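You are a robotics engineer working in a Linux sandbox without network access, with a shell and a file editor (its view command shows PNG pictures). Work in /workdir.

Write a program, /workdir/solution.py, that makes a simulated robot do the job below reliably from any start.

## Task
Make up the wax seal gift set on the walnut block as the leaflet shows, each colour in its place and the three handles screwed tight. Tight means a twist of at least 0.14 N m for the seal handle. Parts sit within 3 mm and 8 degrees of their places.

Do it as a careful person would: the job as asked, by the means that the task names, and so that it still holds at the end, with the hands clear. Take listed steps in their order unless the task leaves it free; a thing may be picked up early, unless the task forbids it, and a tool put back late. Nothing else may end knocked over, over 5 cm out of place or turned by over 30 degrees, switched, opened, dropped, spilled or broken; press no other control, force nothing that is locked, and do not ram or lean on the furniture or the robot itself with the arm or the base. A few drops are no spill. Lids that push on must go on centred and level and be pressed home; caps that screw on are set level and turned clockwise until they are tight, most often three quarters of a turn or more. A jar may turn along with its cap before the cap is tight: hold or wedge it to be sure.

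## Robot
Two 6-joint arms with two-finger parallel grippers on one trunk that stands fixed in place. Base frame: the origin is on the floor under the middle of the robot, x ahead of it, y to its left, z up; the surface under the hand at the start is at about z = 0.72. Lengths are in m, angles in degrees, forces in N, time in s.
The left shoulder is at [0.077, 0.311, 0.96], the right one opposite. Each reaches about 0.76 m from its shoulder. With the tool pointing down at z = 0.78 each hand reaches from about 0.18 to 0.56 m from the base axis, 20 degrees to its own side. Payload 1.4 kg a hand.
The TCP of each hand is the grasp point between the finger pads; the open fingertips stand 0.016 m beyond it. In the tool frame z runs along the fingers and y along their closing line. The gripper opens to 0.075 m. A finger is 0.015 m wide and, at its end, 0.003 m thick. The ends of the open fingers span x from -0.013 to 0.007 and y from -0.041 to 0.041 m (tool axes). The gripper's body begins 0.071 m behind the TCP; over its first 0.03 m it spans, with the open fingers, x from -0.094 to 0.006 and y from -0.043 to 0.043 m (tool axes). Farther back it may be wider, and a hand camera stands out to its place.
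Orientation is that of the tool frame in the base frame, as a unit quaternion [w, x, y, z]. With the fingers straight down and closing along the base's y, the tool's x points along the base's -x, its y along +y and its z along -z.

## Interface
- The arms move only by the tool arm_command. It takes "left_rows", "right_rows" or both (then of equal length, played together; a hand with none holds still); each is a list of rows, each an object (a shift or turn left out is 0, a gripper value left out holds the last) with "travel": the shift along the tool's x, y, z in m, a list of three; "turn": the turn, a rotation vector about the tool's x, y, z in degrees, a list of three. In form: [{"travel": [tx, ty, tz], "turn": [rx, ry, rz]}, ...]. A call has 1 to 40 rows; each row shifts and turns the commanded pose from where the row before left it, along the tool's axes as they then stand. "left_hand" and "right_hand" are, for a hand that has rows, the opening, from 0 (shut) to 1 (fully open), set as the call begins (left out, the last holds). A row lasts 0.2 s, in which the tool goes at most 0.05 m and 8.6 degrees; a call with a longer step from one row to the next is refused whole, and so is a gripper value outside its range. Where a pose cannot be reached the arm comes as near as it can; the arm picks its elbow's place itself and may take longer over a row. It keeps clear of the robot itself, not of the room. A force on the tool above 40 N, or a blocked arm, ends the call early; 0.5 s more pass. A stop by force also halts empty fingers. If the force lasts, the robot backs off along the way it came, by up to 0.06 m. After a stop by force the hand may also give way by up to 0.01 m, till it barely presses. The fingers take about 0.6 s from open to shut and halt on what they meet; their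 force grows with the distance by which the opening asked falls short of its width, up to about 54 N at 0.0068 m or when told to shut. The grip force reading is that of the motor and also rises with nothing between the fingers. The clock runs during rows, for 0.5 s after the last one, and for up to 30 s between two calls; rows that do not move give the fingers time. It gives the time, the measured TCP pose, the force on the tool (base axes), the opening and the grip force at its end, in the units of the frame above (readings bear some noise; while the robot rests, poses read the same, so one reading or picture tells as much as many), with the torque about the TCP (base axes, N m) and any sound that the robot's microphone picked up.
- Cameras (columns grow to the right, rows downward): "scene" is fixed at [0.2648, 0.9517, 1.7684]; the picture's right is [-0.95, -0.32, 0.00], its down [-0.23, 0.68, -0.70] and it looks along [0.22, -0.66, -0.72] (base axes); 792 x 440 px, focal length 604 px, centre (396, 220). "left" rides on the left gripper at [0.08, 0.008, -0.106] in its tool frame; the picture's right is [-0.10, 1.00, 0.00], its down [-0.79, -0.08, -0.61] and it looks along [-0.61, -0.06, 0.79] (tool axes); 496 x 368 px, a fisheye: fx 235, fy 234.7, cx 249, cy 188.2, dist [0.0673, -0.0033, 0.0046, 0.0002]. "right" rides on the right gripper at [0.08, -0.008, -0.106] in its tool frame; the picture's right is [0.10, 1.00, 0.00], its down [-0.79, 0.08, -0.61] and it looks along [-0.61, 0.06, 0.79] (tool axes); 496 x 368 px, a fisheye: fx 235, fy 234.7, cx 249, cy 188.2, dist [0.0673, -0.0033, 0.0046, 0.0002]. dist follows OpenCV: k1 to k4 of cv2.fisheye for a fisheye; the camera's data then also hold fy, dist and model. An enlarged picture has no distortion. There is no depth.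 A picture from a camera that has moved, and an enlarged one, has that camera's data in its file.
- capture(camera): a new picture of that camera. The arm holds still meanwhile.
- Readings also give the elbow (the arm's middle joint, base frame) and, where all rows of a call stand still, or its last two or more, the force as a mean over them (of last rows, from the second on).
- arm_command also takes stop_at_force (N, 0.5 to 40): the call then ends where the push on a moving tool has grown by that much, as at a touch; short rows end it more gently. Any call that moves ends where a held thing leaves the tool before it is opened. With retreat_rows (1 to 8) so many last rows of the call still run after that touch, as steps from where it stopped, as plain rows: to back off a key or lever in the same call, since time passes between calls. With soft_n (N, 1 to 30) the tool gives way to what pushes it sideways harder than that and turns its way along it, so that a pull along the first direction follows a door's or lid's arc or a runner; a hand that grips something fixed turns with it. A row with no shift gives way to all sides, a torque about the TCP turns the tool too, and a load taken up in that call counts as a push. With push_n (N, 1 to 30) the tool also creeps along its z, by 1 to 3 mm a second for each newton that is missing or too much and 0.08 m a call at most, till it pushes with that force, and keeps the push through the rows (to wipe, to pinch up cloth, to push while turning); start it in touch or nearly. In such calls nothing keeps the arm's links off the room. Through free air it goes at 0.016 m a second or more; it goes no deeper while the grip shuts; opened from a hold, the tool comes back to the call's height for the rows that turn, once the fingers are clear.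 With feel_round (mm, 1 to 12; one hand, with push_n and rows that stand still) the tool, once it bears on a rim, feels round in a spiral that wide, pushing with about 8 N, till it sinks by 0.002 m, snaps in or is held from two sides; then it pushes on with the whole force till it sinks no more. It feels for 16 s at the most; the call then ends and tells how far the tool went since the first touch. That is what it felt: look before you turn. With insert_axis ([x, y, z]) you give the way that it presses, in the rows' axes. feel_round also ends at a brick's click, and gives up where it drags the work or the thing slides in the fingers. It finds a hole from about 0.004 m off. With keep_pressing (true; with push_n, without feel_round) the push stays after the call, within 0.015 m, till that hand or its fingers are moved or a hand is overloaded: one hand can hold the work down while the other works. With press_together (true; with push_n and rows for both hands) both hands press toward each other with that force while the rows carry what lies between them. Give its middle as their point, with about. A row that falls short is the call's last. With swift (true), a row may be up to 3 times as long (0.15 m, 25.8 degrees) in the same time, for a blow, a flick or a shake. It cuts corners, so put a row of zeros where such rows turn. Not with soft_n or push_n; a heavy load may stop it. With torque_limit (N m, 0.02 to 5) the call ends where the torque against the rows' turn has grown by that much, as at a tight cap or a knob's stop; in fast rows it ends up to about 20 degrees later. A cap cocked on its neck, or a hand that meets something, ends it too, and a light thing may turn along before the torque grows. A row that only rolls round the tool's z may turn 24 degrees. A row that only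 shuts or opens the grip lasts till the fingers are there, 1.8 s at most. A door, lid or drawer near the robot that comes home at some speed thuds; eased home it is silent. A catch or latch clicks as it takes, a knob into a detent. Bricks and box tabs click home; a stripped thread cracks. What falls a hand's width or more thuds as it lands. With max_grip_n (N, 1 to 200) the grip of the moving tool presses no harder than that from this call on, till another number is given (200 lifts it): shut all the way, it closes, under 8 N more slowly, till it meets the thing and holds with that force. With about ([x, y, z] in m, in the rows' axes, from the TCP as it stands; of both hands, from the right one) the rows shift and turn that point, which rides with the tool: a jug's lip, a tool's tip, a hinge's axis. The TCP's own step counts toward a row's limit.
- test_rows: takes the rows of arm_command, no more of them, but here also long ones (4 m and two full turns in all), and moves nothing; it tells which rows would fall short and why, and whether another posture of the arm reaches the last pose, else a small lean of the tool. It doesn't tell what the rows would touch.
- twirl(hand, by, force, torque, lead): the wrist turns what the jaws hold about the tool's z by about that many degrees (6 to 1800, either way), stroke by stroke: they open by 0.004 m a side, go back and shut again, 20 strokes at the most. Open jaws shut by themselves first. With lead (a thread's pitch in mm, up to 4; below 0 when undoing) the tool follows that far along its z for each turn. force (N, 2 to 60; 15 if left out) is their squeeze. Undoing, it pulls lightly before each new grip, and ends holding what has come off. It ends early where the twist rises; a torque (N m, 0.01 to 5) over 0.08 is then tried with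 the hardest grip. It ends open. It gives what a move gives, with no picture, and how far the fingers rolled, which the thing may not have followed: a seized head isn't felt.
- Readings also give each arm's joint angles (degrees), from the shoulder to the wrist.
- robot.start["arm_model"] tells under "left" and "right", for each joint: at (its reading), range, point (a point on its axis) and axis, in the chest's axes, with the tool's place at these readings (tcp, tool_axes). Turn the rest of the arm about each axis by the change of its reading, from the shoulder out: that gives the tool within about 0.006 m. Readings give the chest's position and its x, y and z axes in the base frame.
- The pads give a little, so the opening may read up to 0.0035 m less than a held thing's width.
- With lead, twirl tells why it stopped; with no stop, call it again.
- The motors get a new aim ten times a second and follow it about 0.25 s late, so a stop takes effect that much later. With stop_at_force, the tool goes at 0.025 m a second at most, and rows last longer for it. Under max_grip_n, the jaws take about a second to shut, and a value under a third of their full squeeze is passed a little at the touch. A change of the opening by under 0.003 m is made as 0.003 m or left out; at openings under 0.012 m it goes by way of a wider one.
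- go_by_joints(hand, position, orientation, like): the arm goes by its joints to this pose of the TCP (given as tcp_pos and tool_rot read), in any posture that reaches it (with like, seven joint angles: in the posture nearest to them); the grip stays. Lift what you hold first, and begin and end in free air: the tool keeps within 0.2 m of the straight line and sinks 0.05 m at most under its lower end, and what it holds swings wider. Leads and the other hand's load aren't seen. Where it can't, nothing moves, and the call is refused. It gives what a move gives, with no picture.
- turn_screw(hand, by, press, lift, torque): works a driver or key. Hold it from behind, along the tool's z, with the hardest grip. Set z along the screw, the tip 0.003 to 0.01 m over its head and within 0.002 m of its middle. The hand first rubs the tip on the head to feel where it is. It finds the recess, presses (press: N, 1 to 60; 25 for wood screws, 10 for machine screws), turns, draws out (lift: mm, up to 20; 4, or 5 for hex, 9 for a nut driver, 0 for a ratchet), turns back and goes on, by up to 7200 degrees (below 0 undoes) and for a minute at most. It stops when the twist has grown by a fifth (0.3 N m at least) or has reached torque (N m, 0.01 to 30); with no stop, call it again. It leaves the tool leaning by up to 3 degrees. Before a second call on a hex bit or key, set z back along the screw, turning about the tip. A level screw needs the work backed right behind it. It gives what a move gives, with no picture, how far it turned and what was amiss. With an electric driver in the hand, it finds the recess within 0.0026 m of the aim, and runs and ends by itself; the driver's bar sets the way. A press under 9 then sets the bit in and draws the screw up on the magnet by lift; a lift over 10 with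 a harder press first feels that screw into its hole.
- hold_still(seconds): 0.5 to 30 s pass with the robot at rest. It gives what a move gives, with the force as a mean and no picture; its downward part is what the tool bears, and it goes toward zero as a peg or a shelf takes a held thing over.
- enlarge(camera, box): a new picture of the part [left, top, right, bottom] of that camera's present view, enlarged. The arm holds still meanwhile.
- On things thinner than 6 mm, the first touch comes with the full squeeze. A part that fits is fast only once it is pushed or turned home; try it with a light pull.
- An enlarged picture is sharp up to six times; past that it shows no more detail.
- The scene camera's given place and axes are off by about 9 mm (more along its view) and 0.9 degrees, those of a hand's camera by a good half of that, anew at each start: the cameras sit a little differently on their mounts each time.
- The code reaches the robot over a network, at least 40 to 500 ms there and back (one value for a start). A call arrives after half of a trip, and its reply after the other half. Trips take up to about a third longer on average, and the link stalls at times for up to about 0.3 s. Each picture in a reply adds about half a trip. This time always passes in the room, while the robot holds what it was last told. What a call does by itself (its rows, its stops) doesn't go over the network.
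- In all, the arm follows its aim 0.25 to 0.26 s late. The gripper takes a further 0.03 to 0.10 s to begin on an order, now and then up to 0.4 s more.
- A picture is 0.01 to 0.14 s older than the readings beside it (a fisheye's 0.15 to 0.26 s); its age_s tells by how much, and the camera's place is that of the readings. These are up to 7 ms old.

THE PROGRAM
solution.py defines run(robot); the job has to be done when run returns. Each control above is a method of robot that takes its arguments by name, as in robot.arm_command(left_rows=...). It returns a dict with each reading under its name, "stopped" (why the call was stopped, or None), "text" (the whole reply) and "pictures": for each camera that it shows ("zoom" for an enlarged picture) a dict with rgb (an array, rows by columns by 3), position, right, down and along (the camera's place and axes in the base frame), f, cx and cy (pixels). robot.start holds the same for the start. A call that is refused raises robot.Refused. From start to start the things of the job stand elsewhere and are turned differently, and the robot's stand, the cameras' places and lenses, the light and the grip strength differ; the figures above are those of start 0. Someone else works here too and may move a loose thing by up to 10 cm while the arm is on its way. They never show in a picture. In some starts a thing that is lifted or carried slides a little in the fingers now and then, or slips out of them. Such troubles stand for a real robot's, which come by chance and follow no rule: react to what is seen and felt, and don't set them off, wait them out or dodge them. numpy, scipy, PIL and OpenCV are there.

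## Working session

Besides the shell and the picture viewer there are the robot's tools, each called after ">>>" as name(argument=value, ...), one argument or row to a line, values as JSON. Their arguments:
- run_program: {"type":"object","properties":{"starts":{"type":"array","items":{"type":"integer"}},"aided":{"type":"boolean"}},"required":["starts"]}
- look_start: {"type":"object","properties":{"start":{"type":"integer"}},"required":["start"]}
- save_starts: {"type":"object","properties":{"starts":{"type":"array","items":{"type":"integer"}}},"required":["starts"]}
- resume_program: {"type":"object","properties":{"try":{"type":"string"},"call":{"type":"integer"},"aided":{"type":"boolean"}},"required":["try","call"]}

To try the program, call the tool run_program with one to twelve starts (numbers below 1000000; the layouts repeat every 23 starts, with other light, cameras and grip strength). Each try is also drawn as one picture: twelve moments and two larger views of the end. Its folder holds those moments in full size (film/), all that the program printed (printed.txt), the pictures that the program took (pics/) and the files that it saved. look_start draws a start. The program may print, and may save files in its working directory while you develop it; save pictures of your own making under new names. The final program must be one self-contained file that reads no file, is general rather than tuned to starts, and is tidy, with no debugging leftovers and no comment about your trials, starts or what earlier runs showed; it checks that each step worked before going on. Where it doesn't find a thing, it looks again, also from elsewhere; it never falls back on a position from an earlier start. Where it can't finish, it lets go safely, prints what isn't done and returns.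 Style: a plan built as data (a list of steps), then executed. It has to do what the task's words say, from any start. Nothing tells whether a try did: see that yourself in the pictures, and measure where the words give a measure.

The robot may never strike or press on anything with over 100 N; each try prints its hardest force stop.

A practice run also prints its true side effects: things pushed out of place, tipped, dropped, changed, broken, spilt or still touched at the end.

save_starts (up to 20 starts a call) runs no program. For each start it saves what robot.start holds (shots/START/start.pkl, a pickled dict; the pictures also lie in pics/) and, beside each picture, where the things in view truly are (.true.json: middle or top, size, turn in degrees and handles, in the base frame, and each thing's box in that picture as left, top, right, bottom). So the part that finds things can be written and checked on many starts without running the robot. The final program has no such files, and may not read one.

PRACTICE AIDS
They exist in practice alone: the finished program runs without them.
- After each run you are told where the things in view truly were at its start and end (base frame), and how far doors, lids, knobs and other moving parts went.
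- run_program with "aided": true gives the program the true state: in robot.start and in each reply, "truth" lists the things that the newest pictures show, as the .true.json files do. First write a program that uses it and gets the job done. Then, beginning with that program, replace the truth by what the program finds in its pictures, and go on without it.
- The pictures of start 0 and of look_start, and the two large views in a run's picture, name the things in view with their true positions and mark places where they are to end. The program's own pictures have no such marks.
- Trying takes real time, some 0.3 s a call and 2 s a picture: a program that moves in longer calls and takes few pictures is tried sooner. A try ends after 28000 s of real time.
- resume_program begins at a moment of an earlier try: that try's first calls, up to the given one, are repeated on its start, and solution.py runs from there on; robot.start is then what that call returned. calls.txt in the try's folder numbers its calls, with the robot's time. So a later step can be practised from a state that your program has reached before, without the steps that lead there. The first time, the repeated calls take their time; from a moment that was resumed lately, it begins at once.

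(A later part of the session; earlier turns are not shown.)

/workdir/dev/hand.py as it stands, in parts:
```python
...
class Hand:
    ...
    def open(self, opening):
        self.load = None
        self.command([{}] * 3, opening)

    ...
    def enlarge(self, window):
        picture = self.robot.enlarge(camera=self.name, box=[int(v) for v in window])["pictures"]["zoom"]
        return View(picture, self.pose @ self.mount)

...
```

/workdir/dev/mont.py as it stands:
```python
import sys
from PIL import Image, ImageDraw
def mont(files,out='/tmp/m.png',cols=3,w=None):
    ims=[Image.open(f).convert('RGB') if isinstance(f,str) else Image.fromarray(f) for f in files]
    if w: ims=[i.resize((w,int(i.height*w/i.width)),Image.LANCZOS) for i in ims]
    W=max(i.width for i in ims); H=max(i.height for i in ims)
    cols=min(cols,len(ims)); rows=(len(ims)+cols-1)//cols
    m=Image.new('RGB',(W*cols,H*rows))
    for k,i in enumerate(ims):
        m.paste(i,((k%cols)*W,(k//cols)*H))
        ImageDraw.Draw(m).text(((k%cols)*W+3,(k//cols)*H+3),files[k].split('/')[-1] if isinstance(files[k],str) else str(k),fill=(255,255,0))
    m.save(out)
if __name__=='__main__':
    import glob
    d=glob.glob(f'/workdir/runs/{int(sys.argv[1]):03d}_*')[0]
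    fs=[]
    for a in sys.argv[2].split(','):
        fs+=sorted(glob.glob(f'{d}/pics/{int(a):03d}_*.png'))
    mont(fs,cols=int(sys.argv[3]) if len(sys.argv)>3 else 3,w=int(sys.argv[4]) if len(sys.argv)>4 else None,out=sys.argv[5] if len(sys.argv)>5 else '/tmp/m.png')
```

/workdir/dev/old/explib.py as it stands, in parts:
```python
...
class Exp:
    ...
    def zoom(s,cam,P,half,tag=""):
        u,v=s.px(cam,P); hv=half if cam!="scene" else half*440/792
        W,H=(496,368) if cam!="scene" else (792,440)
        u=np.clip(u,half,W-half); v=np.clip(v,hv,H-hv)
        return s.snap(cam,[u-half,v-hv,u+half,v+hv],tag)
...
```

```bash
cd /workdir/runs; ls 032_start21/pics | tail -120 | tr '\n' ' '; echo; ls 032_start21/film; cd ../dev; OMP_NUM_THREADS=1 python3 -c "
from mont import mont; import glob
fs=sorted(glob.glob('/workdir/runs/032_start21/pics/*.png'))
print(len(fs)); mont(fs[-52:-16],cols=9,w=200)"
```

```text
578_zoom.json 578_zoom.png 581_zoom.json 581_zoom.png 584_zoom.json 584_zoom.png 587_zoom.json 587_zoom.png 590_zoom.json 590_zoom.png 596_zoom.json 596_zoom.png 599_zoom.json 599_zoom.png 602_zoom.json 602_zoom.png 606_zoom.json 606_zoom.png 612_zoom.json 612_zoom.png 621_zoom.json 621_zoom.png 628_zoom.json 628_zoom.png 644_zoom.json 644_zoom.png 659_zoom.json 659_zoom.png 675_zoom.json 675_zoom.png 691_zoom.json 691_zoom.png 708_zoom.json 708_zoom.png 724_zoom.json 724_zoom.png 737_zoom.json 737_zoom.png 745_zoom.json 745_zoom.png 750_zoom.json 750_zoom.png 755_zoom.json 755_zoom.png 766_zoom.json 766_zoom.png 769_zoom.json 769_zoom.png 777_zoom.json 777_zoom.png 780_zoom.json 780_zoom.png 790_zoom.json 790_zoom.png 793_zoom.json 793_zoom.png 803_zoom.json 803_zoom.png 808_zoom.json 808_zoom.png 811_zoom.json 811_zoom.png 814_zoom.json 814_zoom.png 817_zoom.json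 817_zoom.png 820_zoom.json 820_zoom.png 827_zoom.json 827_zoom.png 833_zoom.json 833_zoom.png 837_zoom.json 837_zoom.png 840_zoom.json 840_zoom.png 843_zoom.json 843_zoom.png 847_zoom.json 847_zoom.png 850_zoom.json 850_zoom.png 864_zoom.json 864_zoom.png 867_zoom.json 867_zoom.png 877_zoom.json 877_zoom.png 880_zoom.json 880_zoom.png 890_zoom.json 890_zoom.png 894_zoom.json 894_zoom.png 897_zoom.json 897_zoom.png 900_zoom.json 900_zoom.png 908_zoom.json 908_zoom.png 911_zoom.json 911_zoom.png 914_zoom.json 914_zoom.png 917_zoom.json 917_zoom.png 922_zoom.json 922_zoom.png 931_zoom.json 931_zoom.png 938_zoom.json 938_zoom.png 945_zoom.json 945_zoom.png 952_zoom.json 952_zoom.png 967_zoom.json 967_zoom.png 985_zoom.json 985_zoom.png 
00_0s.png
01_61s.png
02_122s.png
03_183s.png
04_283s.png
05_461s.png
06_716s.png
07_933s.png
08_1155s.png
09_1354s.png
10_1666s.png
11_2013s.png
176
```

View /tmp/m.png

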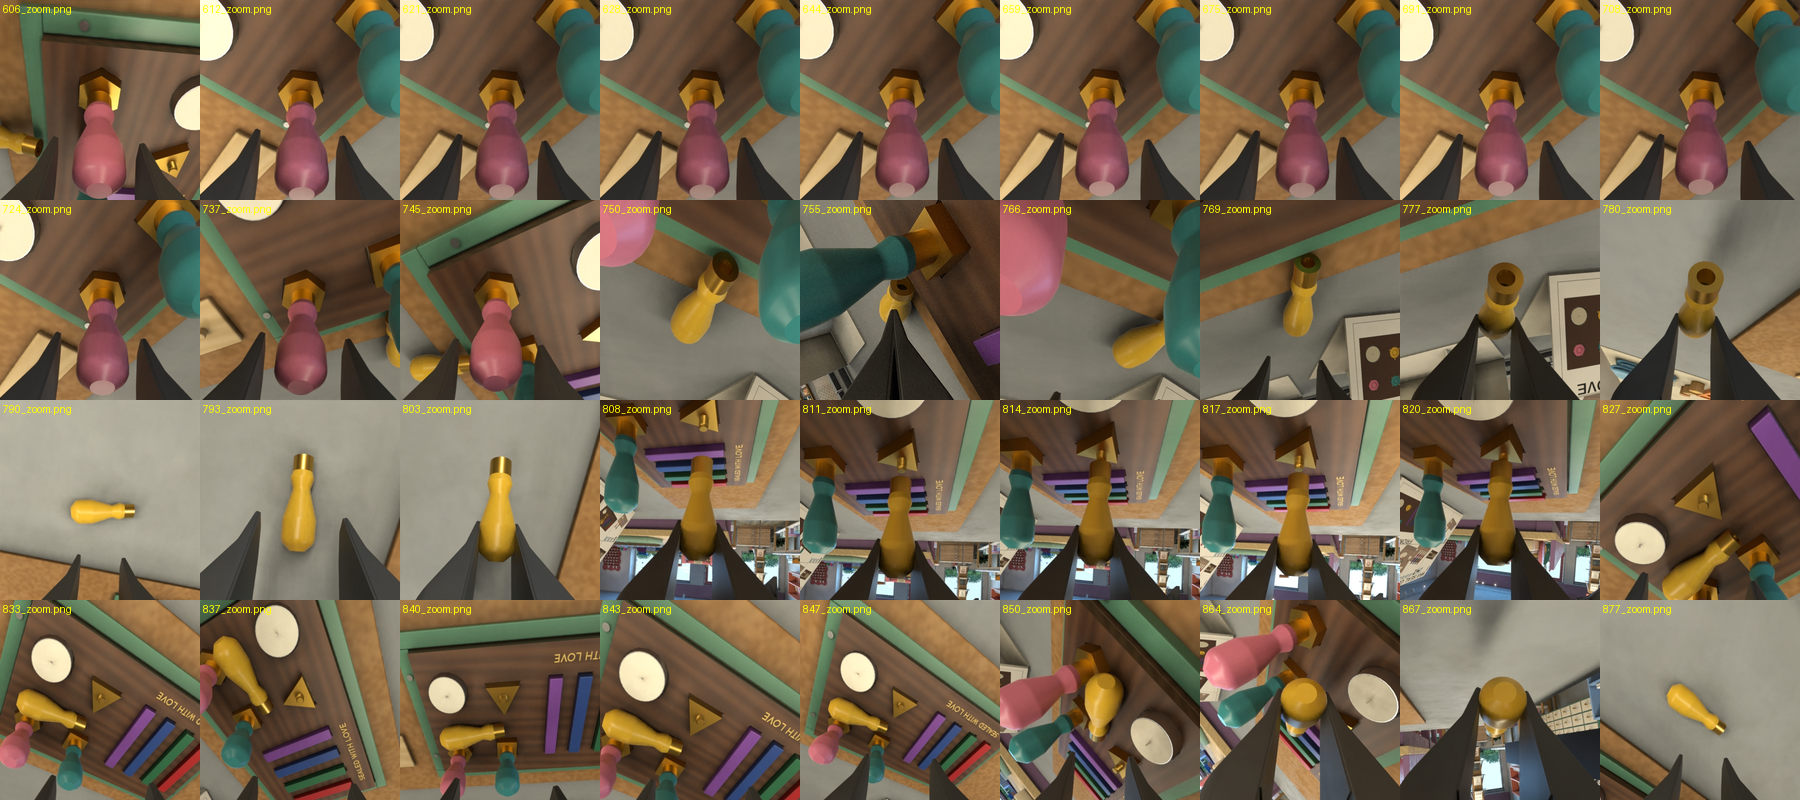

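```bash
cd /workdir/dev; OMP_NUM_THREADS=1 python3 -c "
from mont import mont; import glob
from PIL import Image
print(Image.open('/workdir/runs/032_start21/pics/820_zoom.png').size)
mont(['/workdir/runs/032_start21/pics/%d_zoom.png'%i for i in (808,811,814,817,820,827)],cols=3,w=600)
fs=sorted(glob.glob('/workdir/runs/032_start14/pics/*.png'),key=lambda f:int(f.split('/')[-1].split('_')[0]))
mont(fs[-54:-9],cols=9,w=200,out='/tmp/m2.png')"
```

```text
(496, 496)
```

View /tmp/m.png

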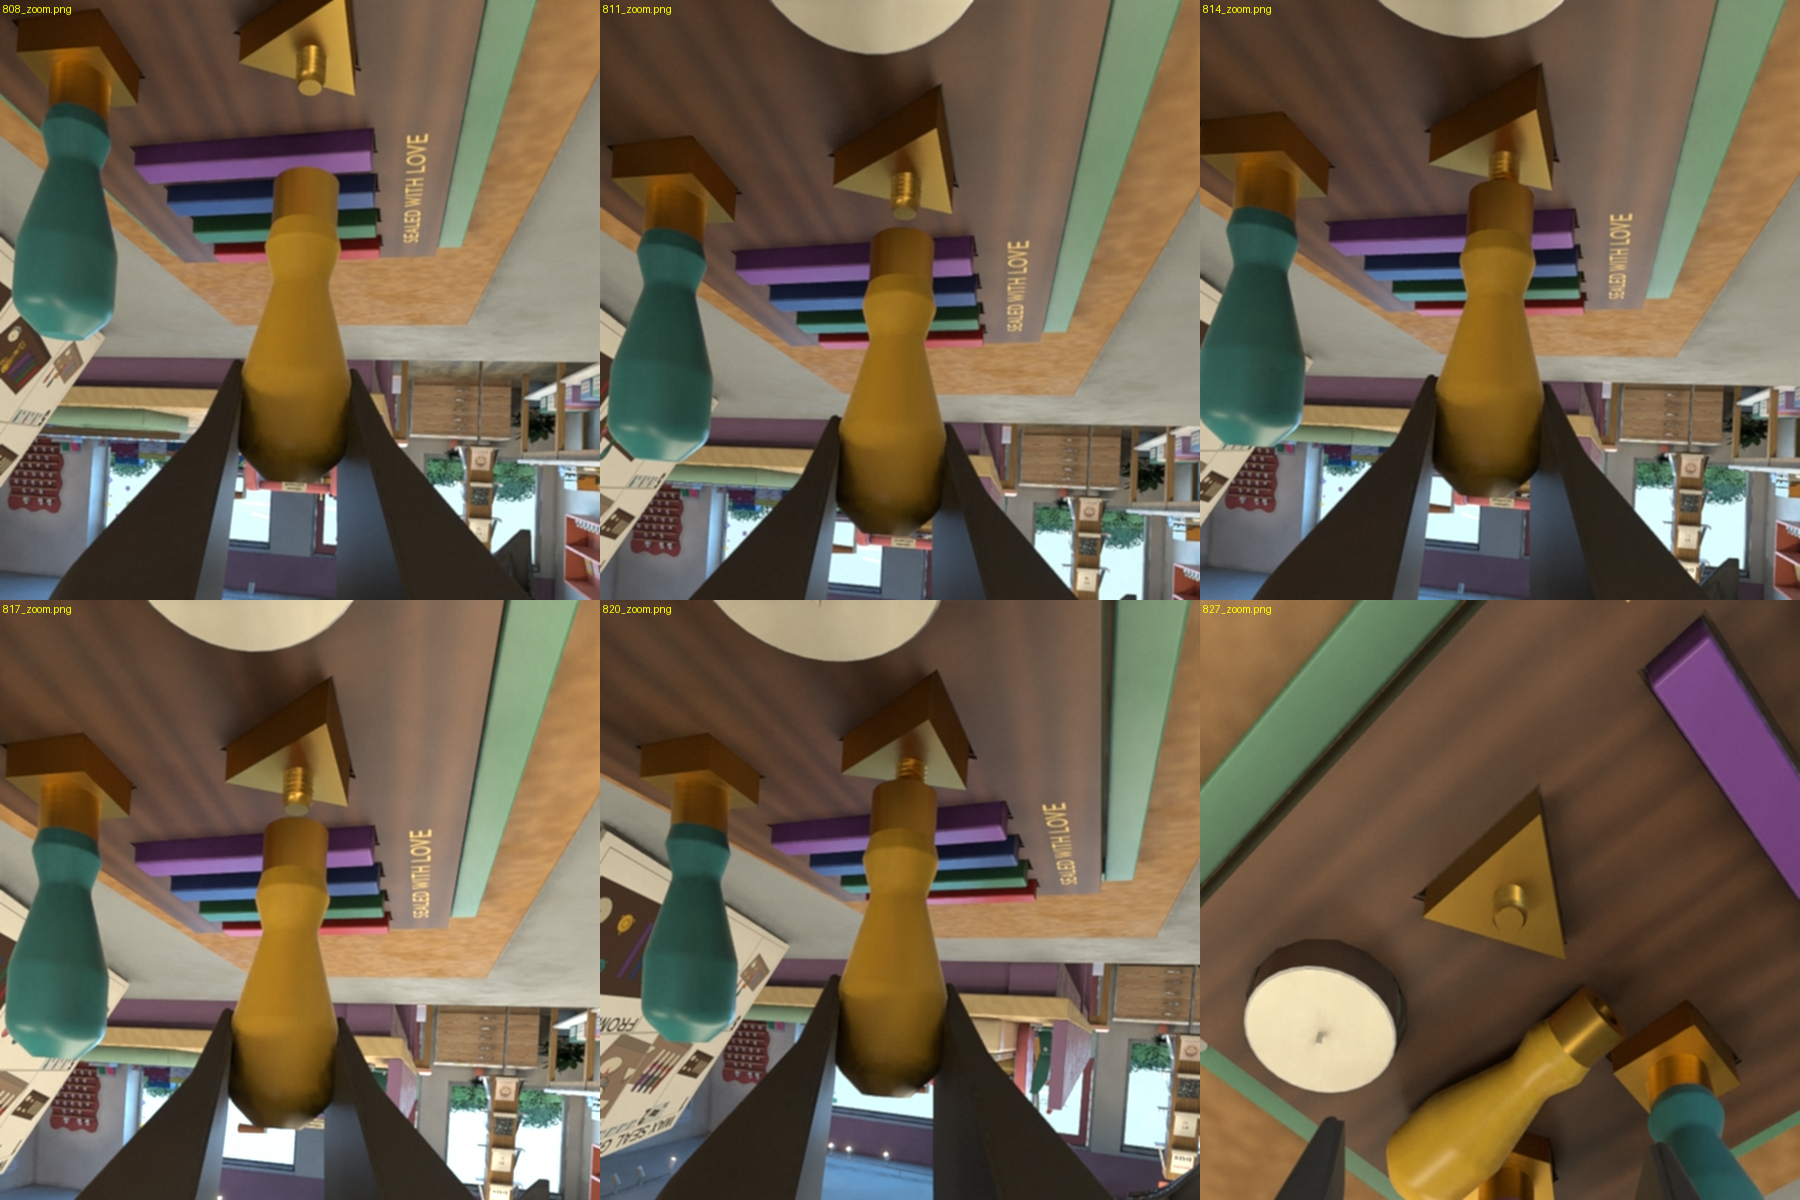

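View /tmp/m2.png

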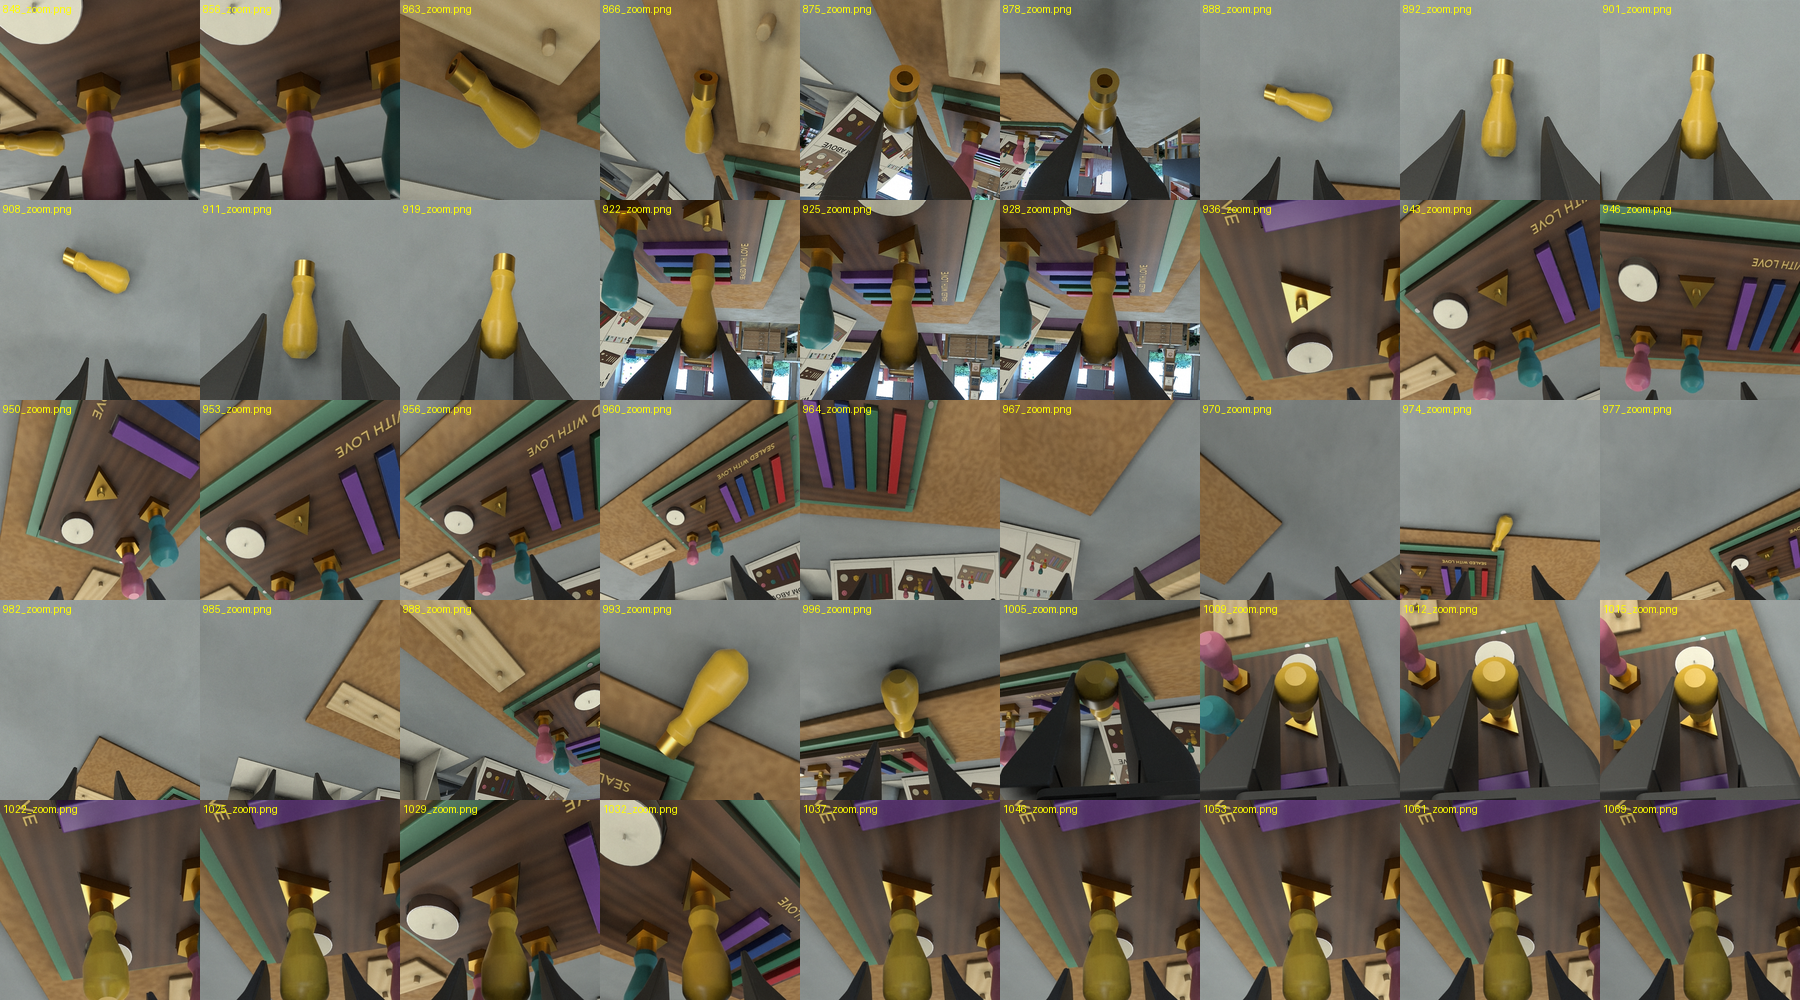

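```bash
cd /workdir; sed -n 917,937p runs/032_start14/calls.txt; echo; sed -n 806,828p runs/032_start21/calls.txt
cat > solution.py <<'E'
def run(robot):
    r = robot.hold_still(seconds=0.5)
    print(r["text"])
    robot.enlarge(camera="right", box=[149, 130, 349, 330])
    robot.capture(camera="right")
    robot.capture(camera="scene")
    robot.enlarge(camera="scene", box=[330, 120, 570, 260])
E
cd dev; python3 -c "
from mont import mont
mont(['/workdir/runs/032_start14/pics/%d_zoom.png'%i for i in (922,925,928)],cols=3,w=600)"
```

```text
917 1675.7 s arm_command
918 1676.6 s arm_command
919 1676.7 s enlarge
920 1680.0 s arm_command
921 1680.9 s arm_command
922 1681.1 s enlarge
923 1684.0 s arm_command
924 1684.9 s arm_command
925 1685.1 s enlarge
926 1690.2 s arm_command
927 1691.0 s arm_command
928 1694.4 s arm_command
929 1695.2 s arm_command
930 1695.4 s enlarge
931 1700.2 s arm_command
932 1701.0 s arm_command
933 1701.2 s enlarge
934 1703.1 s arm_command
935 1704.0 s arm_command
936 1705.7 s arm_command
937 1706.6 s arm_command

806 1629.2 s enlarge
807 1631.3 s arm_command
808 1632.4 s arm_command
809 1634.5 s arm_command
810 1635.6 s arm_command
811 1637.3 s arm_command
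812 1639.0 s arm_command
813 1640.0 s arm_command
814 1644.9 s arm_command
815 1645.9 s arm_command
816 1646.3 s enlarge
817 1654.5 s arm_command
818 1655.6 s arm_command
819 1655.9 s enlarge
820 1658.0 s arm_command
821 1659.1 s arm_command
822 1660.2 s arm_command
823 1662.0 s arm_command
824 1663.1 s arm_command
825 1666.0 s arm_command
826 1667.7 s arm_command
827 1668.7 s arm_command
828 1669.0 s enlarge
```

View /tmp/m.png

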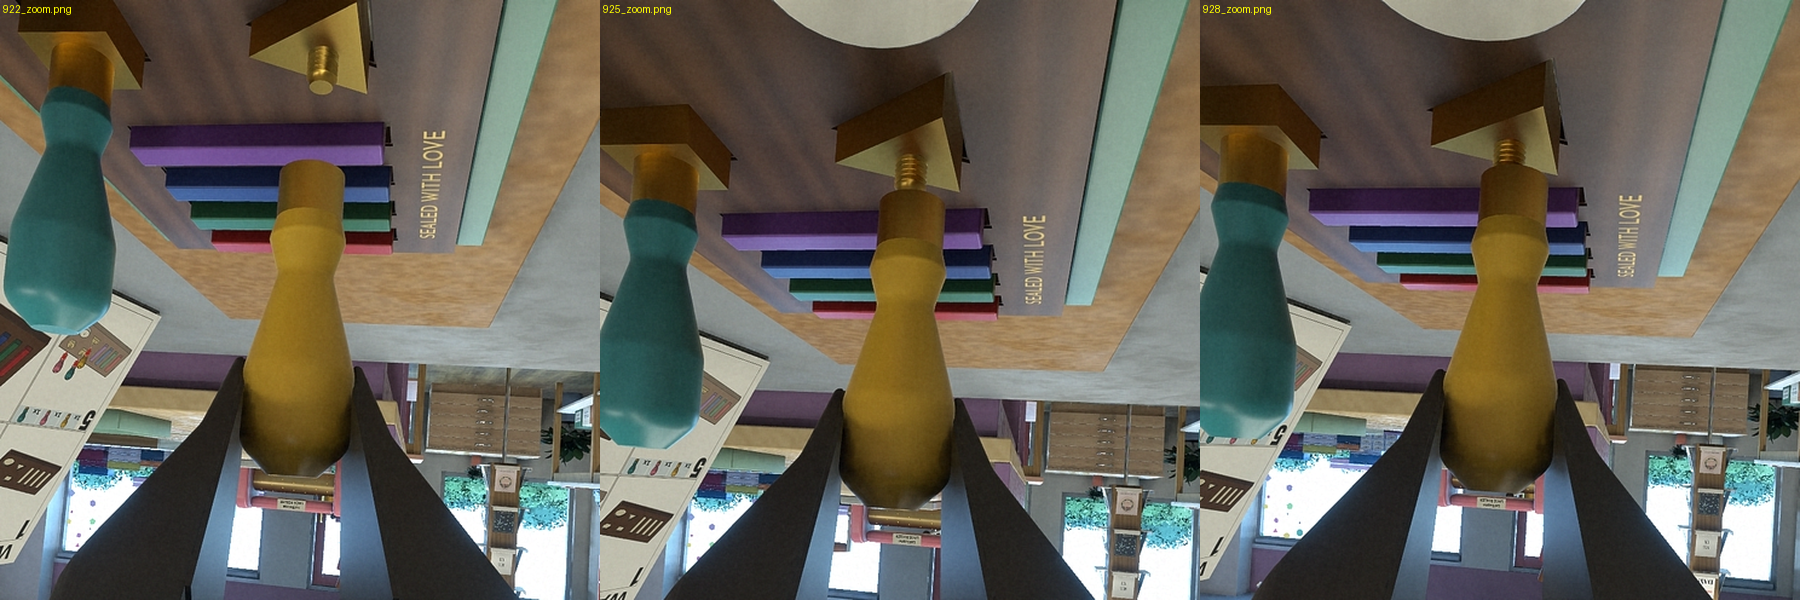

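```bash
cd /workdir; python3 - <<'E'
import glob
for s,p in ((14,928),(21,820)):
    d=f'runs/032_start{s}'
    L=[l.split() for l in open(d+'/calls.txt')]
    E=[l for l in L if l[-1]=='enlarge']
    P=sorted(int(f.split('/')[-1].split('_')[0]) for f in glob.glob(d+'/pics/*zoom.png'))
    print(len(E),len(P)); i=P.index(p); print([(P[k],E[k][0],E[k][1]) for k in range(i-3,i+3)])
    c=int(E[i][0]); print(*[' '.join(l) for l in L[c-4:c+9]],sep='\n')
E
```

```text
202 202
[(919, '857', '1574.6'), (922, '860', '1582.8'), (925, '863', '1586.2'), (928, '866', '1589.5'), (936, '874', '1609.3'), (943, '880', '1622.3')]
863 1586.2 s enlarge
864 1588.5 s arm_command
865 1589.4 s arm_command
866 1589.5 s enlarge
867 1591.8 s arm_command
868 1593.3 s arm_command
869 1594.2 s arm_command
870 1600.6 s arm_command
871 1601.4 s arm_command
872 1608.2 s arm_command
873 1609.1 s arm_command
874 1609.3 s enlarge
875 1611.2 s arm_command
173 173
[(811, '751', '1520.0'), (814, '754', '1523.9'), (817, '757', '1527.5'), (820, '760', '1534.8'), (827, '767', '1551.3'), (833, '773', '1562.7')]
757 1527.5 s enlarge
758 1533.4 s arm_command
759 1534.5 s arm_command
760 1534.8 s enlarge
761 1537.0 s arm_command
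762 1538.6 s arm_command
763 1539.7 s arm_command
764 1540.8 s arm_command
765 1549.9 s arm_command
766 1551.0 s arm_command
767 1551.3 s enlarge
768 1553.6 s arm_command
769 1555.4 s arm_command
```

>>> resume_program(
  try="032_start14",
  call=867,
)

```text
start 14: the program ran to its end; ended at 1594 s after 5 calls; force stops 0; side effects: ss yellow is still touched; picture: runs/034_start14/film.png
truly, at the start (base frame, m): square seal die middle [0.437, -0.214, 0.739], turned 137.0 degrees; hexagonal seal die middle [0.665, -0.154, 0.741], turned 123.0 degrees; triangular seal die middle [0.561, -0.265, 0.732], turned -177.0 degrees; sealing wax stick middle [0.426, 0.439, 0.734], turned -84.0 degrees; sealing wax stick middle [0.629, 0.486, 0.736], turned -50.0 degrees; sealing wax stick middle [0.51, 0.509, 0.727], turned 93.0 degrees; sealing wax stick middle [0.459, 0.302, 0.736], turned -173.0 degrees; tea light middle [0.591, 0.29, 0.737], turned 105.0 degrees; seal handle middle [0.46, -0.043, 0.741], turned -87.0 degrees; seal handle middle [0.438, 0.033, 0.736], turned 113.0 degrees; seal handle middle [0.662, -0.08, 0.741], turned -36.0 degrees; walnut gift block middle [0.565, 0.125, 0.738], turned -90.0 degrees; seal set kit board middle [0.565, 0.125, 0.732], turned -90.0 degrees
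truly, at the end (base frame, m): square seal die middle [0.603, 0.084, 0.753], turned 177.0 degrees; hexagonal seal die middle [0.603, 0.024, 0.753], turned 145.0 degrees; triangular seal die middle [0.54, 0.084, 0.753], turned -90.0 degrees; sealing wax stick middle [0.567, 0.229, 0.748], turned -90.0 degrees; sealing wax stick middle [0.567, 0.199, 0.748], turned -90.0 degrees; sealing wax stick middle [0.567, 0.169, 0.748], turned 90.0 degrees; sealing wax stick middle [0.568, 0.138, 0.748], turned -90.0 degrees; tea light middle [0.532, 0.025, 0.749], turned 84.0 degrees; seal handle middle [0.603, 0.084, 0.795], turned 60.0 degrees; seal handle middle [0.603, 0.024, 0.795], turned -111.0 degrees; seal handle middle [0.53, 0.083, 0.804], turned 140.0 degrees; walnut gift block middle [0.567, 0.124, 0.738], turned -90.0 degrees; seal set kit board middle [0.566, 0.125, 0.732], turned -90.0 degrees; seal set leaflet middle [0.89, 0.318, 0.853], turned -81.0 degrees
time_s: 1593.0
left_tcp_pos: [0.3012, 0.4427, 0.9625]
left_tool_rot: [-0.005, 0.003, 1.0, 0.022]
left_contact_force: [-0.3, 0.2, 0.4]
left_mean force: [-0.02, 0.21, -0.08]
left_wrist_torque: [0.0, 0.0, -0.02]
left_width: 0.0434
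left_finger_force: 0.0
left_joint angles: [-25.3, 9.8, 0.0, 98.1, 71.6, 92.5, -25.6]
left_elbow: [0.1191, 0.3281, 1.2202]
right_tcp_pos: [0.5313, 0.0792, 0.8326]
right_tool_rot: [0.345, -0.555, 0.701, 0.286]
right_contact_force: [-0.4, 0.5, 0.3]
right_mean force: [0.15, 0.27, 0.51]
right_wrist_torque: [0.0, 0.02, 0.02]
right_width: 0.0334
right_finger_force: 0.2
right_joint angles: [31.4, 56.3, 0.0, 67.1, 14.1, 54.4, -31.0]
right_elbow: [0.2649, -0.175, 1.1073]
chest position: [-0.0, -0.0002, 0.96]
chest axes: [[1.0, 0.0, 0.0], [0.0, 1.0, 0.0], [0.0, 0.0, 1.0]]
```

>>> resume_program(
  try="032_start21",
  call=761,
)

```text
start 21: the program ran to its end; ended at 1541 s after 5 calls; force stops 0; side effects: none; picture: runs/035_start21/film.png
truly, at the start (base frame, m): square seal die middle [0.379, -0.146, 0.736], turned -85.0 degrees; hexagonal seal die middle [0.645, -0.264, 0.738], turned -84.0 degrees; triangular seal die middle [0.509, -0.373, 0.741], turned 92.0 degrees; sealing wax stick middle [0.377, 0.215, 0.734], turned 123.0 degrees; sealing wax stick middle [0.418, 0.313, 0.727], turned 89.0 degrees; sealing wax stick middle [0.549, 0.169, 0.736], turned 7.0 degrees; sealing wax stick middle [0.384, -0.054, 0.734], turned -25.0 degrees; tea light middle [0.38, 0.026, 0.733], turned -3.0 degrees; seal handle middle [0.336, -0.343, 0.732], turned -10.0 degrees; seal handle middle [0.531, -0.251, 0.744], turned -119.0 degrees; seal handle middle [0.632, -0.118, 0.743], turned -54.0 degrees; walnut gift block middle [0.515, -0.075, 0.738], turned -90.0 degrees; seal set kit board middle [0.515, -0.075, 0.732], turned -90.0 degrees
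truly, at the end (base frame, m): square seal die middle [0.552, -0.114, 0.753], turned -3.0 degrees; hexagonal seal die middle [0.552, -0.174, 0.753], turned -95.0 degrees; triangular seal die middle [0.482, -0.118, 0.753], turned 150.0 degrees; sealing wax stick middle [0.516, 0.031, 0.748], turned 90.0 degrees; sealing wax stick middle [0.517, 0.001, 0.748], turned 90.0 degrees; sealing wax stick middle [0.516, -0.03, 0.748], turned 90.0 degrees; sealing wax stick middle [0.516, -0.059, 0.748], turned 90.0 degrees; tea light middle [0.48, -0.173, 0.749], turned -74.0 degrees; seal handle middle [0.552, -0.114, 0.795], turned -180.0 degrees; seal handle middle [0.552, -0.174, 0.795], turned -156.0 degrees; seal handle middle [0.525, -0.153, 0.76], turned 180.0 degrees; walnut gift block middle [0.516, -0.074, 0.738], turned -90.0 degrees; seal set kit board middle [0.515, -0.075, 0.732], turned -90.0 degrees
truly, parts that move: embossing roller carrier plate slides from 0 (shut) to 250 (open) mm: 0 at the start, 0 to 0 on the way, 0 at the end
time_s: 1538.3
left_tcp_pos: [0.2996, 0.4629, 0.9592]
left_tool_rot: [0.01, 0.003, 1.0, 0.012]
left_contact_force: [-0.2, 0.8, 0.9]
left_mean force: [0.17, 0.13, -0.08]
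left_wrist_torque: [0.0, -0.03, 0.01]
left_width: 0.0
left_finger_force: 11.4
left_joint angles: [-29.5, 10.6, 0.0, 97.6, 70.2, 90.7, -29.9]
left_elbow: [0.1199, 0.3339, 1.2201]
right_tcp_pos: [0.4794, -0.1156, 0.834]
right_tool_rot: [0.408, -0.489, 0.74, 0.216]
right_contact_force: [0.3, 0.5, 0.5]
right_mean force: [0.32, 0.14, 0.53]
right_wrist_torque: [0.0, 0.0, 0.0]
right_width: 0.0333
right_finger_force: 0.1
right_joint angles: [13.8, 27.2, 0.0, 120.8, -12.0, 53.0, -37.5]
right_elbow: [0.1969, -0.266, 1.1949]
chest position: [0.0, -0.0001, 0.9599]
chest axes: [[1.0, 0.0, 0.0], [0.0, 1.0, 0.0], [0.0, 0.0, 1.0]]
```

```bash
cd /workdir/dev; ls ../runs/034_start14/pics ../runs/035_start21/pics | tail -30; python3 -c "
from mont import mont; import glob
a=sorted(glob.glob('/workdir/runs/034_start14/pics/*zoom.png')); b=sorted(glob.glob('/workdir/runs/035_start21/pics/*zoom.png'))
mont(a[-2:]+b[-2:],cols=2,w=700)"
```

```text
../runs/034_start14/pics:
932_zoom.json
932_zoom.png
933_right.json
933_right.png
934_scene.json
934_scene.png
935_zoom.json
935_zoom.png

../runs/035_start21/pics:
824_zoom.json
824_zoom.png
825_right.json
825_right.png
826_scene.json
826_scene.png
827_zoom.json
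827_zoom.png
```

View /tmp/m.png

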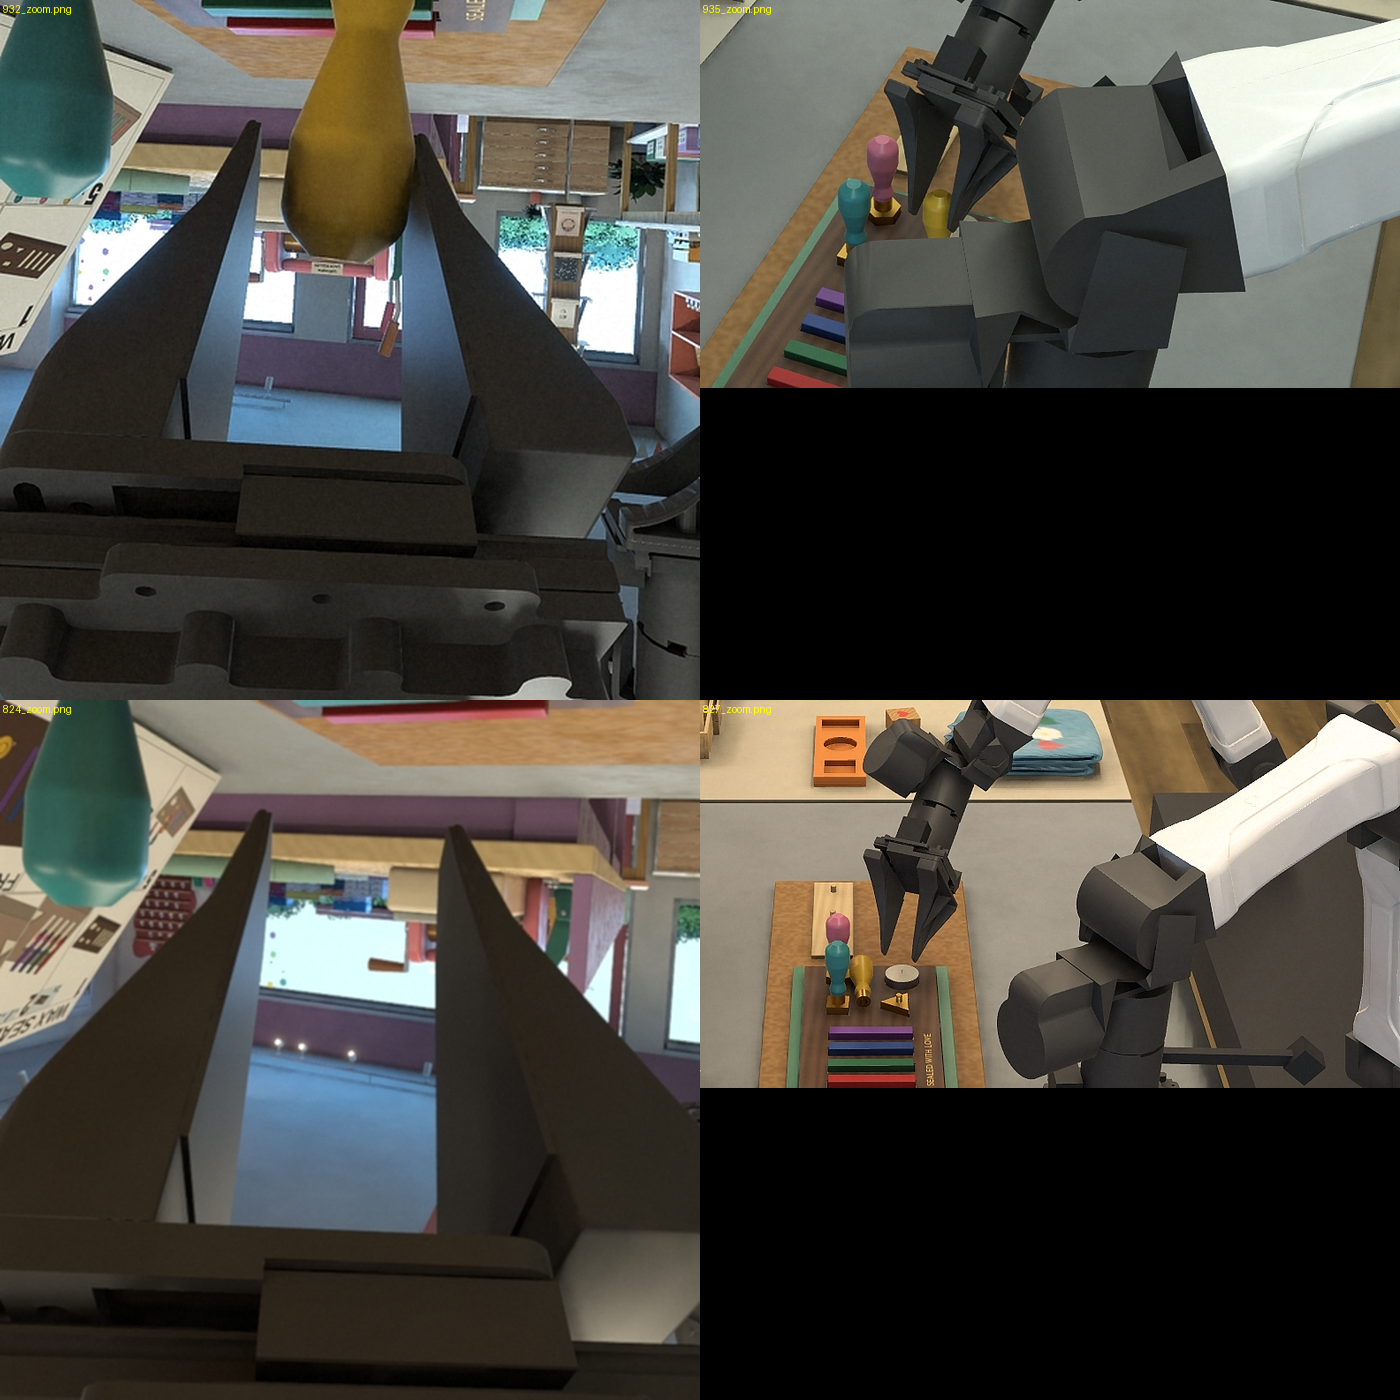

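```bash
cd /workdir; cat > solution.py <<'E'
def run(robot):
    r = robot.hold_still(seconds=0.5)
    print(r["right_tcp_pos"], r["right_tool_rot"], r["right_contact_force"])
    r = robot.enlarge(camera="right", box=[209, 70, 289, 150])
    for t in r["truth"]:
        if "handle" in t["name"] or "die" in t["name"] or "block" in t["name"]: print(t)
E
```

```text
(no output)
```

>>> resume_program(
  try="032_start14",
  call=866,
  aided=true,
)

```text
start 14: the program ran to its end; ended at 1591 s after 2 calls; force stops 0; side effects: ss yellow is still touched; picture: runs/036_start14/film.png
truly, at the start (base frame, m): square seal die middle [0.437, -0.214, 0.739], turned 137.0 degrees; hexagonal seal die middle [0.665, -0.154, 0.741], turned 123.0 degrees; triangular seal die middle [0.561, -0.265, 0.732], turned -177.0 degrees; sealing wax stick middle [0.426, 0.439, 0.734], turned -84.0 degrees; sealing wax stick middle [0.629, 0.486, 0.736], turned -50.0 degrees; sealing wax stick middle [0.51, 0.509, 0.727], turned 93.0 degrees; sealing wax stick middle [0.459, 0.302, 0.736], turned -173.0 degrees; tea light middle [0.591, 0.29, 0.737], turned 105.0 degrees; seal handle middle [0.46, -0.043, 0.741], turned -87.0 degrees; seal handle middle [0.438, 0.033, 0.736], turned 113.0 degrees; seal handle middle [0.662, -0.08, 0.741], turned -36.0 degrees; walnut gift block middle [0.565, 0.125, 0.738], turned -90.0 degrees; seal set kit board middle [0.565, 0.125, 0.732], turned -90.0 degrees
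truly, at the end (base frame, m): square seal die middle [0.603, 0.084, 0.753], turned 177.0 degrees; hexagonal seal die middle [0.603, 0.024, 0.753], turned 145.0 degrees; triangular seal die middle [0.541, 0.084, 0.753], turned -90.0 degrees; sealing wax stick middle [0.567, 0.229, 0.748], turned -90.0 degrees; sealing wax stick middle [0.567, 0.199, 0.748], turned -90.0 degrees; sealing wax stick middle [0.567, 0.169, 0.748], turned 90.0 degrees; sealing wax stick middle [0.568, 0.138, 0.748], turned -90.0 degrees; tea light middle [0.532, 0.025, 0.749], turned 84.0 degrees; seal handle middle [0.603, 0.084, 0.795], turned 60.0 degrees; seal handle middle [0.603, 0.024, 0.795], turned -111.0 degrees; seal handle middle [0.534, 0.081, 0.803], turned 143.0 degrees; walnut gift block middle [0.567, 0.124, 0.738], turned -90.0 degrees; seal set kit board middle [0.566, 0.125, 0.732], turned -90.0 degrees; seal set leaflet middle [0.89, 0.318, 0.853], turned -81.0 degrees
[0.5311, 0.0791, 0.8315] [0.344, -0.554, 0.702, 0.285] [-3.0, -1.2, 3.5]
{'name': 'square seal die', 'centre': [0.603, 0.084, 0.753], 'size': [0.024, 0.024, 0.025], 'yaw': 177.0, 'tilt': 0, 'foot_top_z': [0.741, 0.766]}
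{'name': 'hexagonal seal die', 'centre': [0.603, 0.024, 0.753], 'size': [0.031, 0.027, 0.025], 'yaw': 145.0, 'tilt': 0, 'foot_top_z': [0.741, 0.766]}
{'name': 'triangular seal die', 'centre': [0.541, 0.084, 0.753], 'size': [0.035, 0.03, 0.025], 'yaw': -90.0, 'tilt': 0, 'foot_top_z': [0.741, 0.766]}
{'name': 'seal handle', 'centre': [0.603, 0.084, 0.795], 'size': [0.027, 0.027, 0.075], 'yaw': 60.0, 'tilt': 0, 'foot_top_z': [0.757, 0.832]}
{'name': 'seal handle', 'centre': [0.603, 0.024, 0.795], 'size': [0.027, 0.027, 0.075], 'yaw': -111.0, 'tilt': 0, 'foot_top_z': [0.757, 0.832]}
{'name': 'seal handle', 'centre': [0.534, 0.081, 0.803], 'size': [0.027, 0.027, 0.075], 'yaw': 143.0, 'tilt': 4, 'foot_top_z': [0.765, 0.842]}
{'name': 'walnut gift block', 'centre': [0.567, 0.124, 0.738], 'size': [0.26, 0.15, 0.019], 'yaw': -90.0, 'tilt': 0, 'foot_top_z': [0.729, 0.748]}
```

>>> resume_program(
  try="032_start21",
  call=760,
  aided=true,
)

```text
start 21: the program ran to its end; ended at 1537 s after 2 calls; force stops 0; side effects: ss yellow is still touched; picture: runs/037_start21/film.png
truly, at the start (base frame, m): square seal die middle [0.379, -0.146, 0.736], turned -85.0 degrees; hexagonal seal die middle [0.645, -0.264, 0.738], turned -84.0 degrees; triangular seal die middle [0.509, -0.373, 0.741], turned 92.0 degrees; sealing wax stick middle [0.377, 0.215, 0.734], turned 123.0 degrees; sealing wax stick middle [0.418, 0.313, 0.727], turned 89.0 degrees; sealing wax stick middle [0.549, 0.169, 0.736], turned 7.0 degrees; sealing wax stick middle [0.384, -0.054, 0.734], turned -25.0 degrees; tea light middle [0.38, 0.026, 0.733], turned -3.0 degrees; seal handle middle [0.336, -0.343, 0.732], turned -10.0 degrees; seal handle middle [0.531, -0.251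, 0.744], turned -119.0 degrees; seal handle middle [0.632, -0.118, 0.743], turned -54.0 degrees; walnut gift block middle [0.515, -0.075, 0.738], turned -90.0 degrees; seal set kit board middle [0.515, -0.075, 0.732], turned -90.0 degrees
truly, at the end (base frame, m): square seal die middle [0.552, -0.114, 0.753], turned -3.0 degrees; hexagonal seal die middle [0.552, -0.174, 0.753], turned -95.0 degrees; triangular seal die middle [0.482, -0.118, 0.753], turned 150.0 degrees; sealing wax stick middle [0.516, 0.031, 0.748], turned 90.0 degrees; sealing wax stick middle [0.517, 0.002, 0.748], turned 90.0 degrees; sealing wax stick middle [0.516, -0.03, 0.748], turned 90.0 degrees; sealing wax stick middle [0.516, -0.059, 0.748], turned 90.0 degrees; tea light middle [0.479, -0.171, 0.749], turned -71.0 degrees; seal handle middle [0.552, -0.114, 0.795], turned -180.0 degrees; seal handle middle [0.552, -0.174, 0.795], turned -156.0 degrees; seal handle middle [0.484, -0.118, 0.803], turned 36.0 degrees; walnut gift block middle [0.516, -0.074, 0.738], turned -90.0 degrees; seal set kit board middle [0.515, -0.075, 0.732], turned -90.0 degrees
truly, parts that move: embossing roller carrier plate slides from 0 (shut) to 250 (open) mm: 0 at the start, 0 to 0 on the way, 0 at the end
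[0.48, -0.1145, 0.835] [0.41, -0.488, 0.74, 0.215] [1.3, -0.2, 2.3]
{'name': 'square seal die', 'centre': [0.552, -0.114, 0.753], 'size': [0.024, 0.024, 0.025], 'yaw': -3.0, 'tilt': 0, 'foot_top_z': [0.741, 0.766]}
{'name': 'hexagonal seal die', 'centre': [0.552, -0.174, 0.753], 'size': [0.031, 0.027, 0.025], 'yaw': -95.0, 'tilt': 0, 'foot_top_z': [0.741, 0.766]}
{'name': 'triangular seal die', 'centre': [0.482, -0.118, 0.753], 'size': [0.035, 0.03, 0.025], 'yaw': 150.0, 'tilt': 0, 'foot_top_z': [0.741, 0.766]}
{'name': 'seal handle', 'centre': [0.552, -0.114, 0.795], 'size': [0.027, 0.027, 0.075], 'yaw': -180.0, 'tilt': 0, 'foot_top_z': [0.757, 0.832]}
{'name': 'seal handle', 'centre': [0.552, -0.174, 0.795], 'size': [0.027, 0.027, 0.075], 'yaw': -156.0, 'tilt': 0, 'foot_top_z': [0.757, 0.832]}
{'name': 'seal handle', 'centre': [0.484, -0.118, 0.803], 'size': [0.027, 0.027, 0.075], 'yaw': 36.0, 'tilt': 4, 'foot_top_z': [0.764, 0.842]}
{'name': 'walnut gift block', 'centre': [0.516, -0.074, 0.738], 'size': [0.26, 0.15, 0.019], 'yaw': -90.0, 'tilt': 0, 'foot_top_z': [0.729, 0.748]}
```

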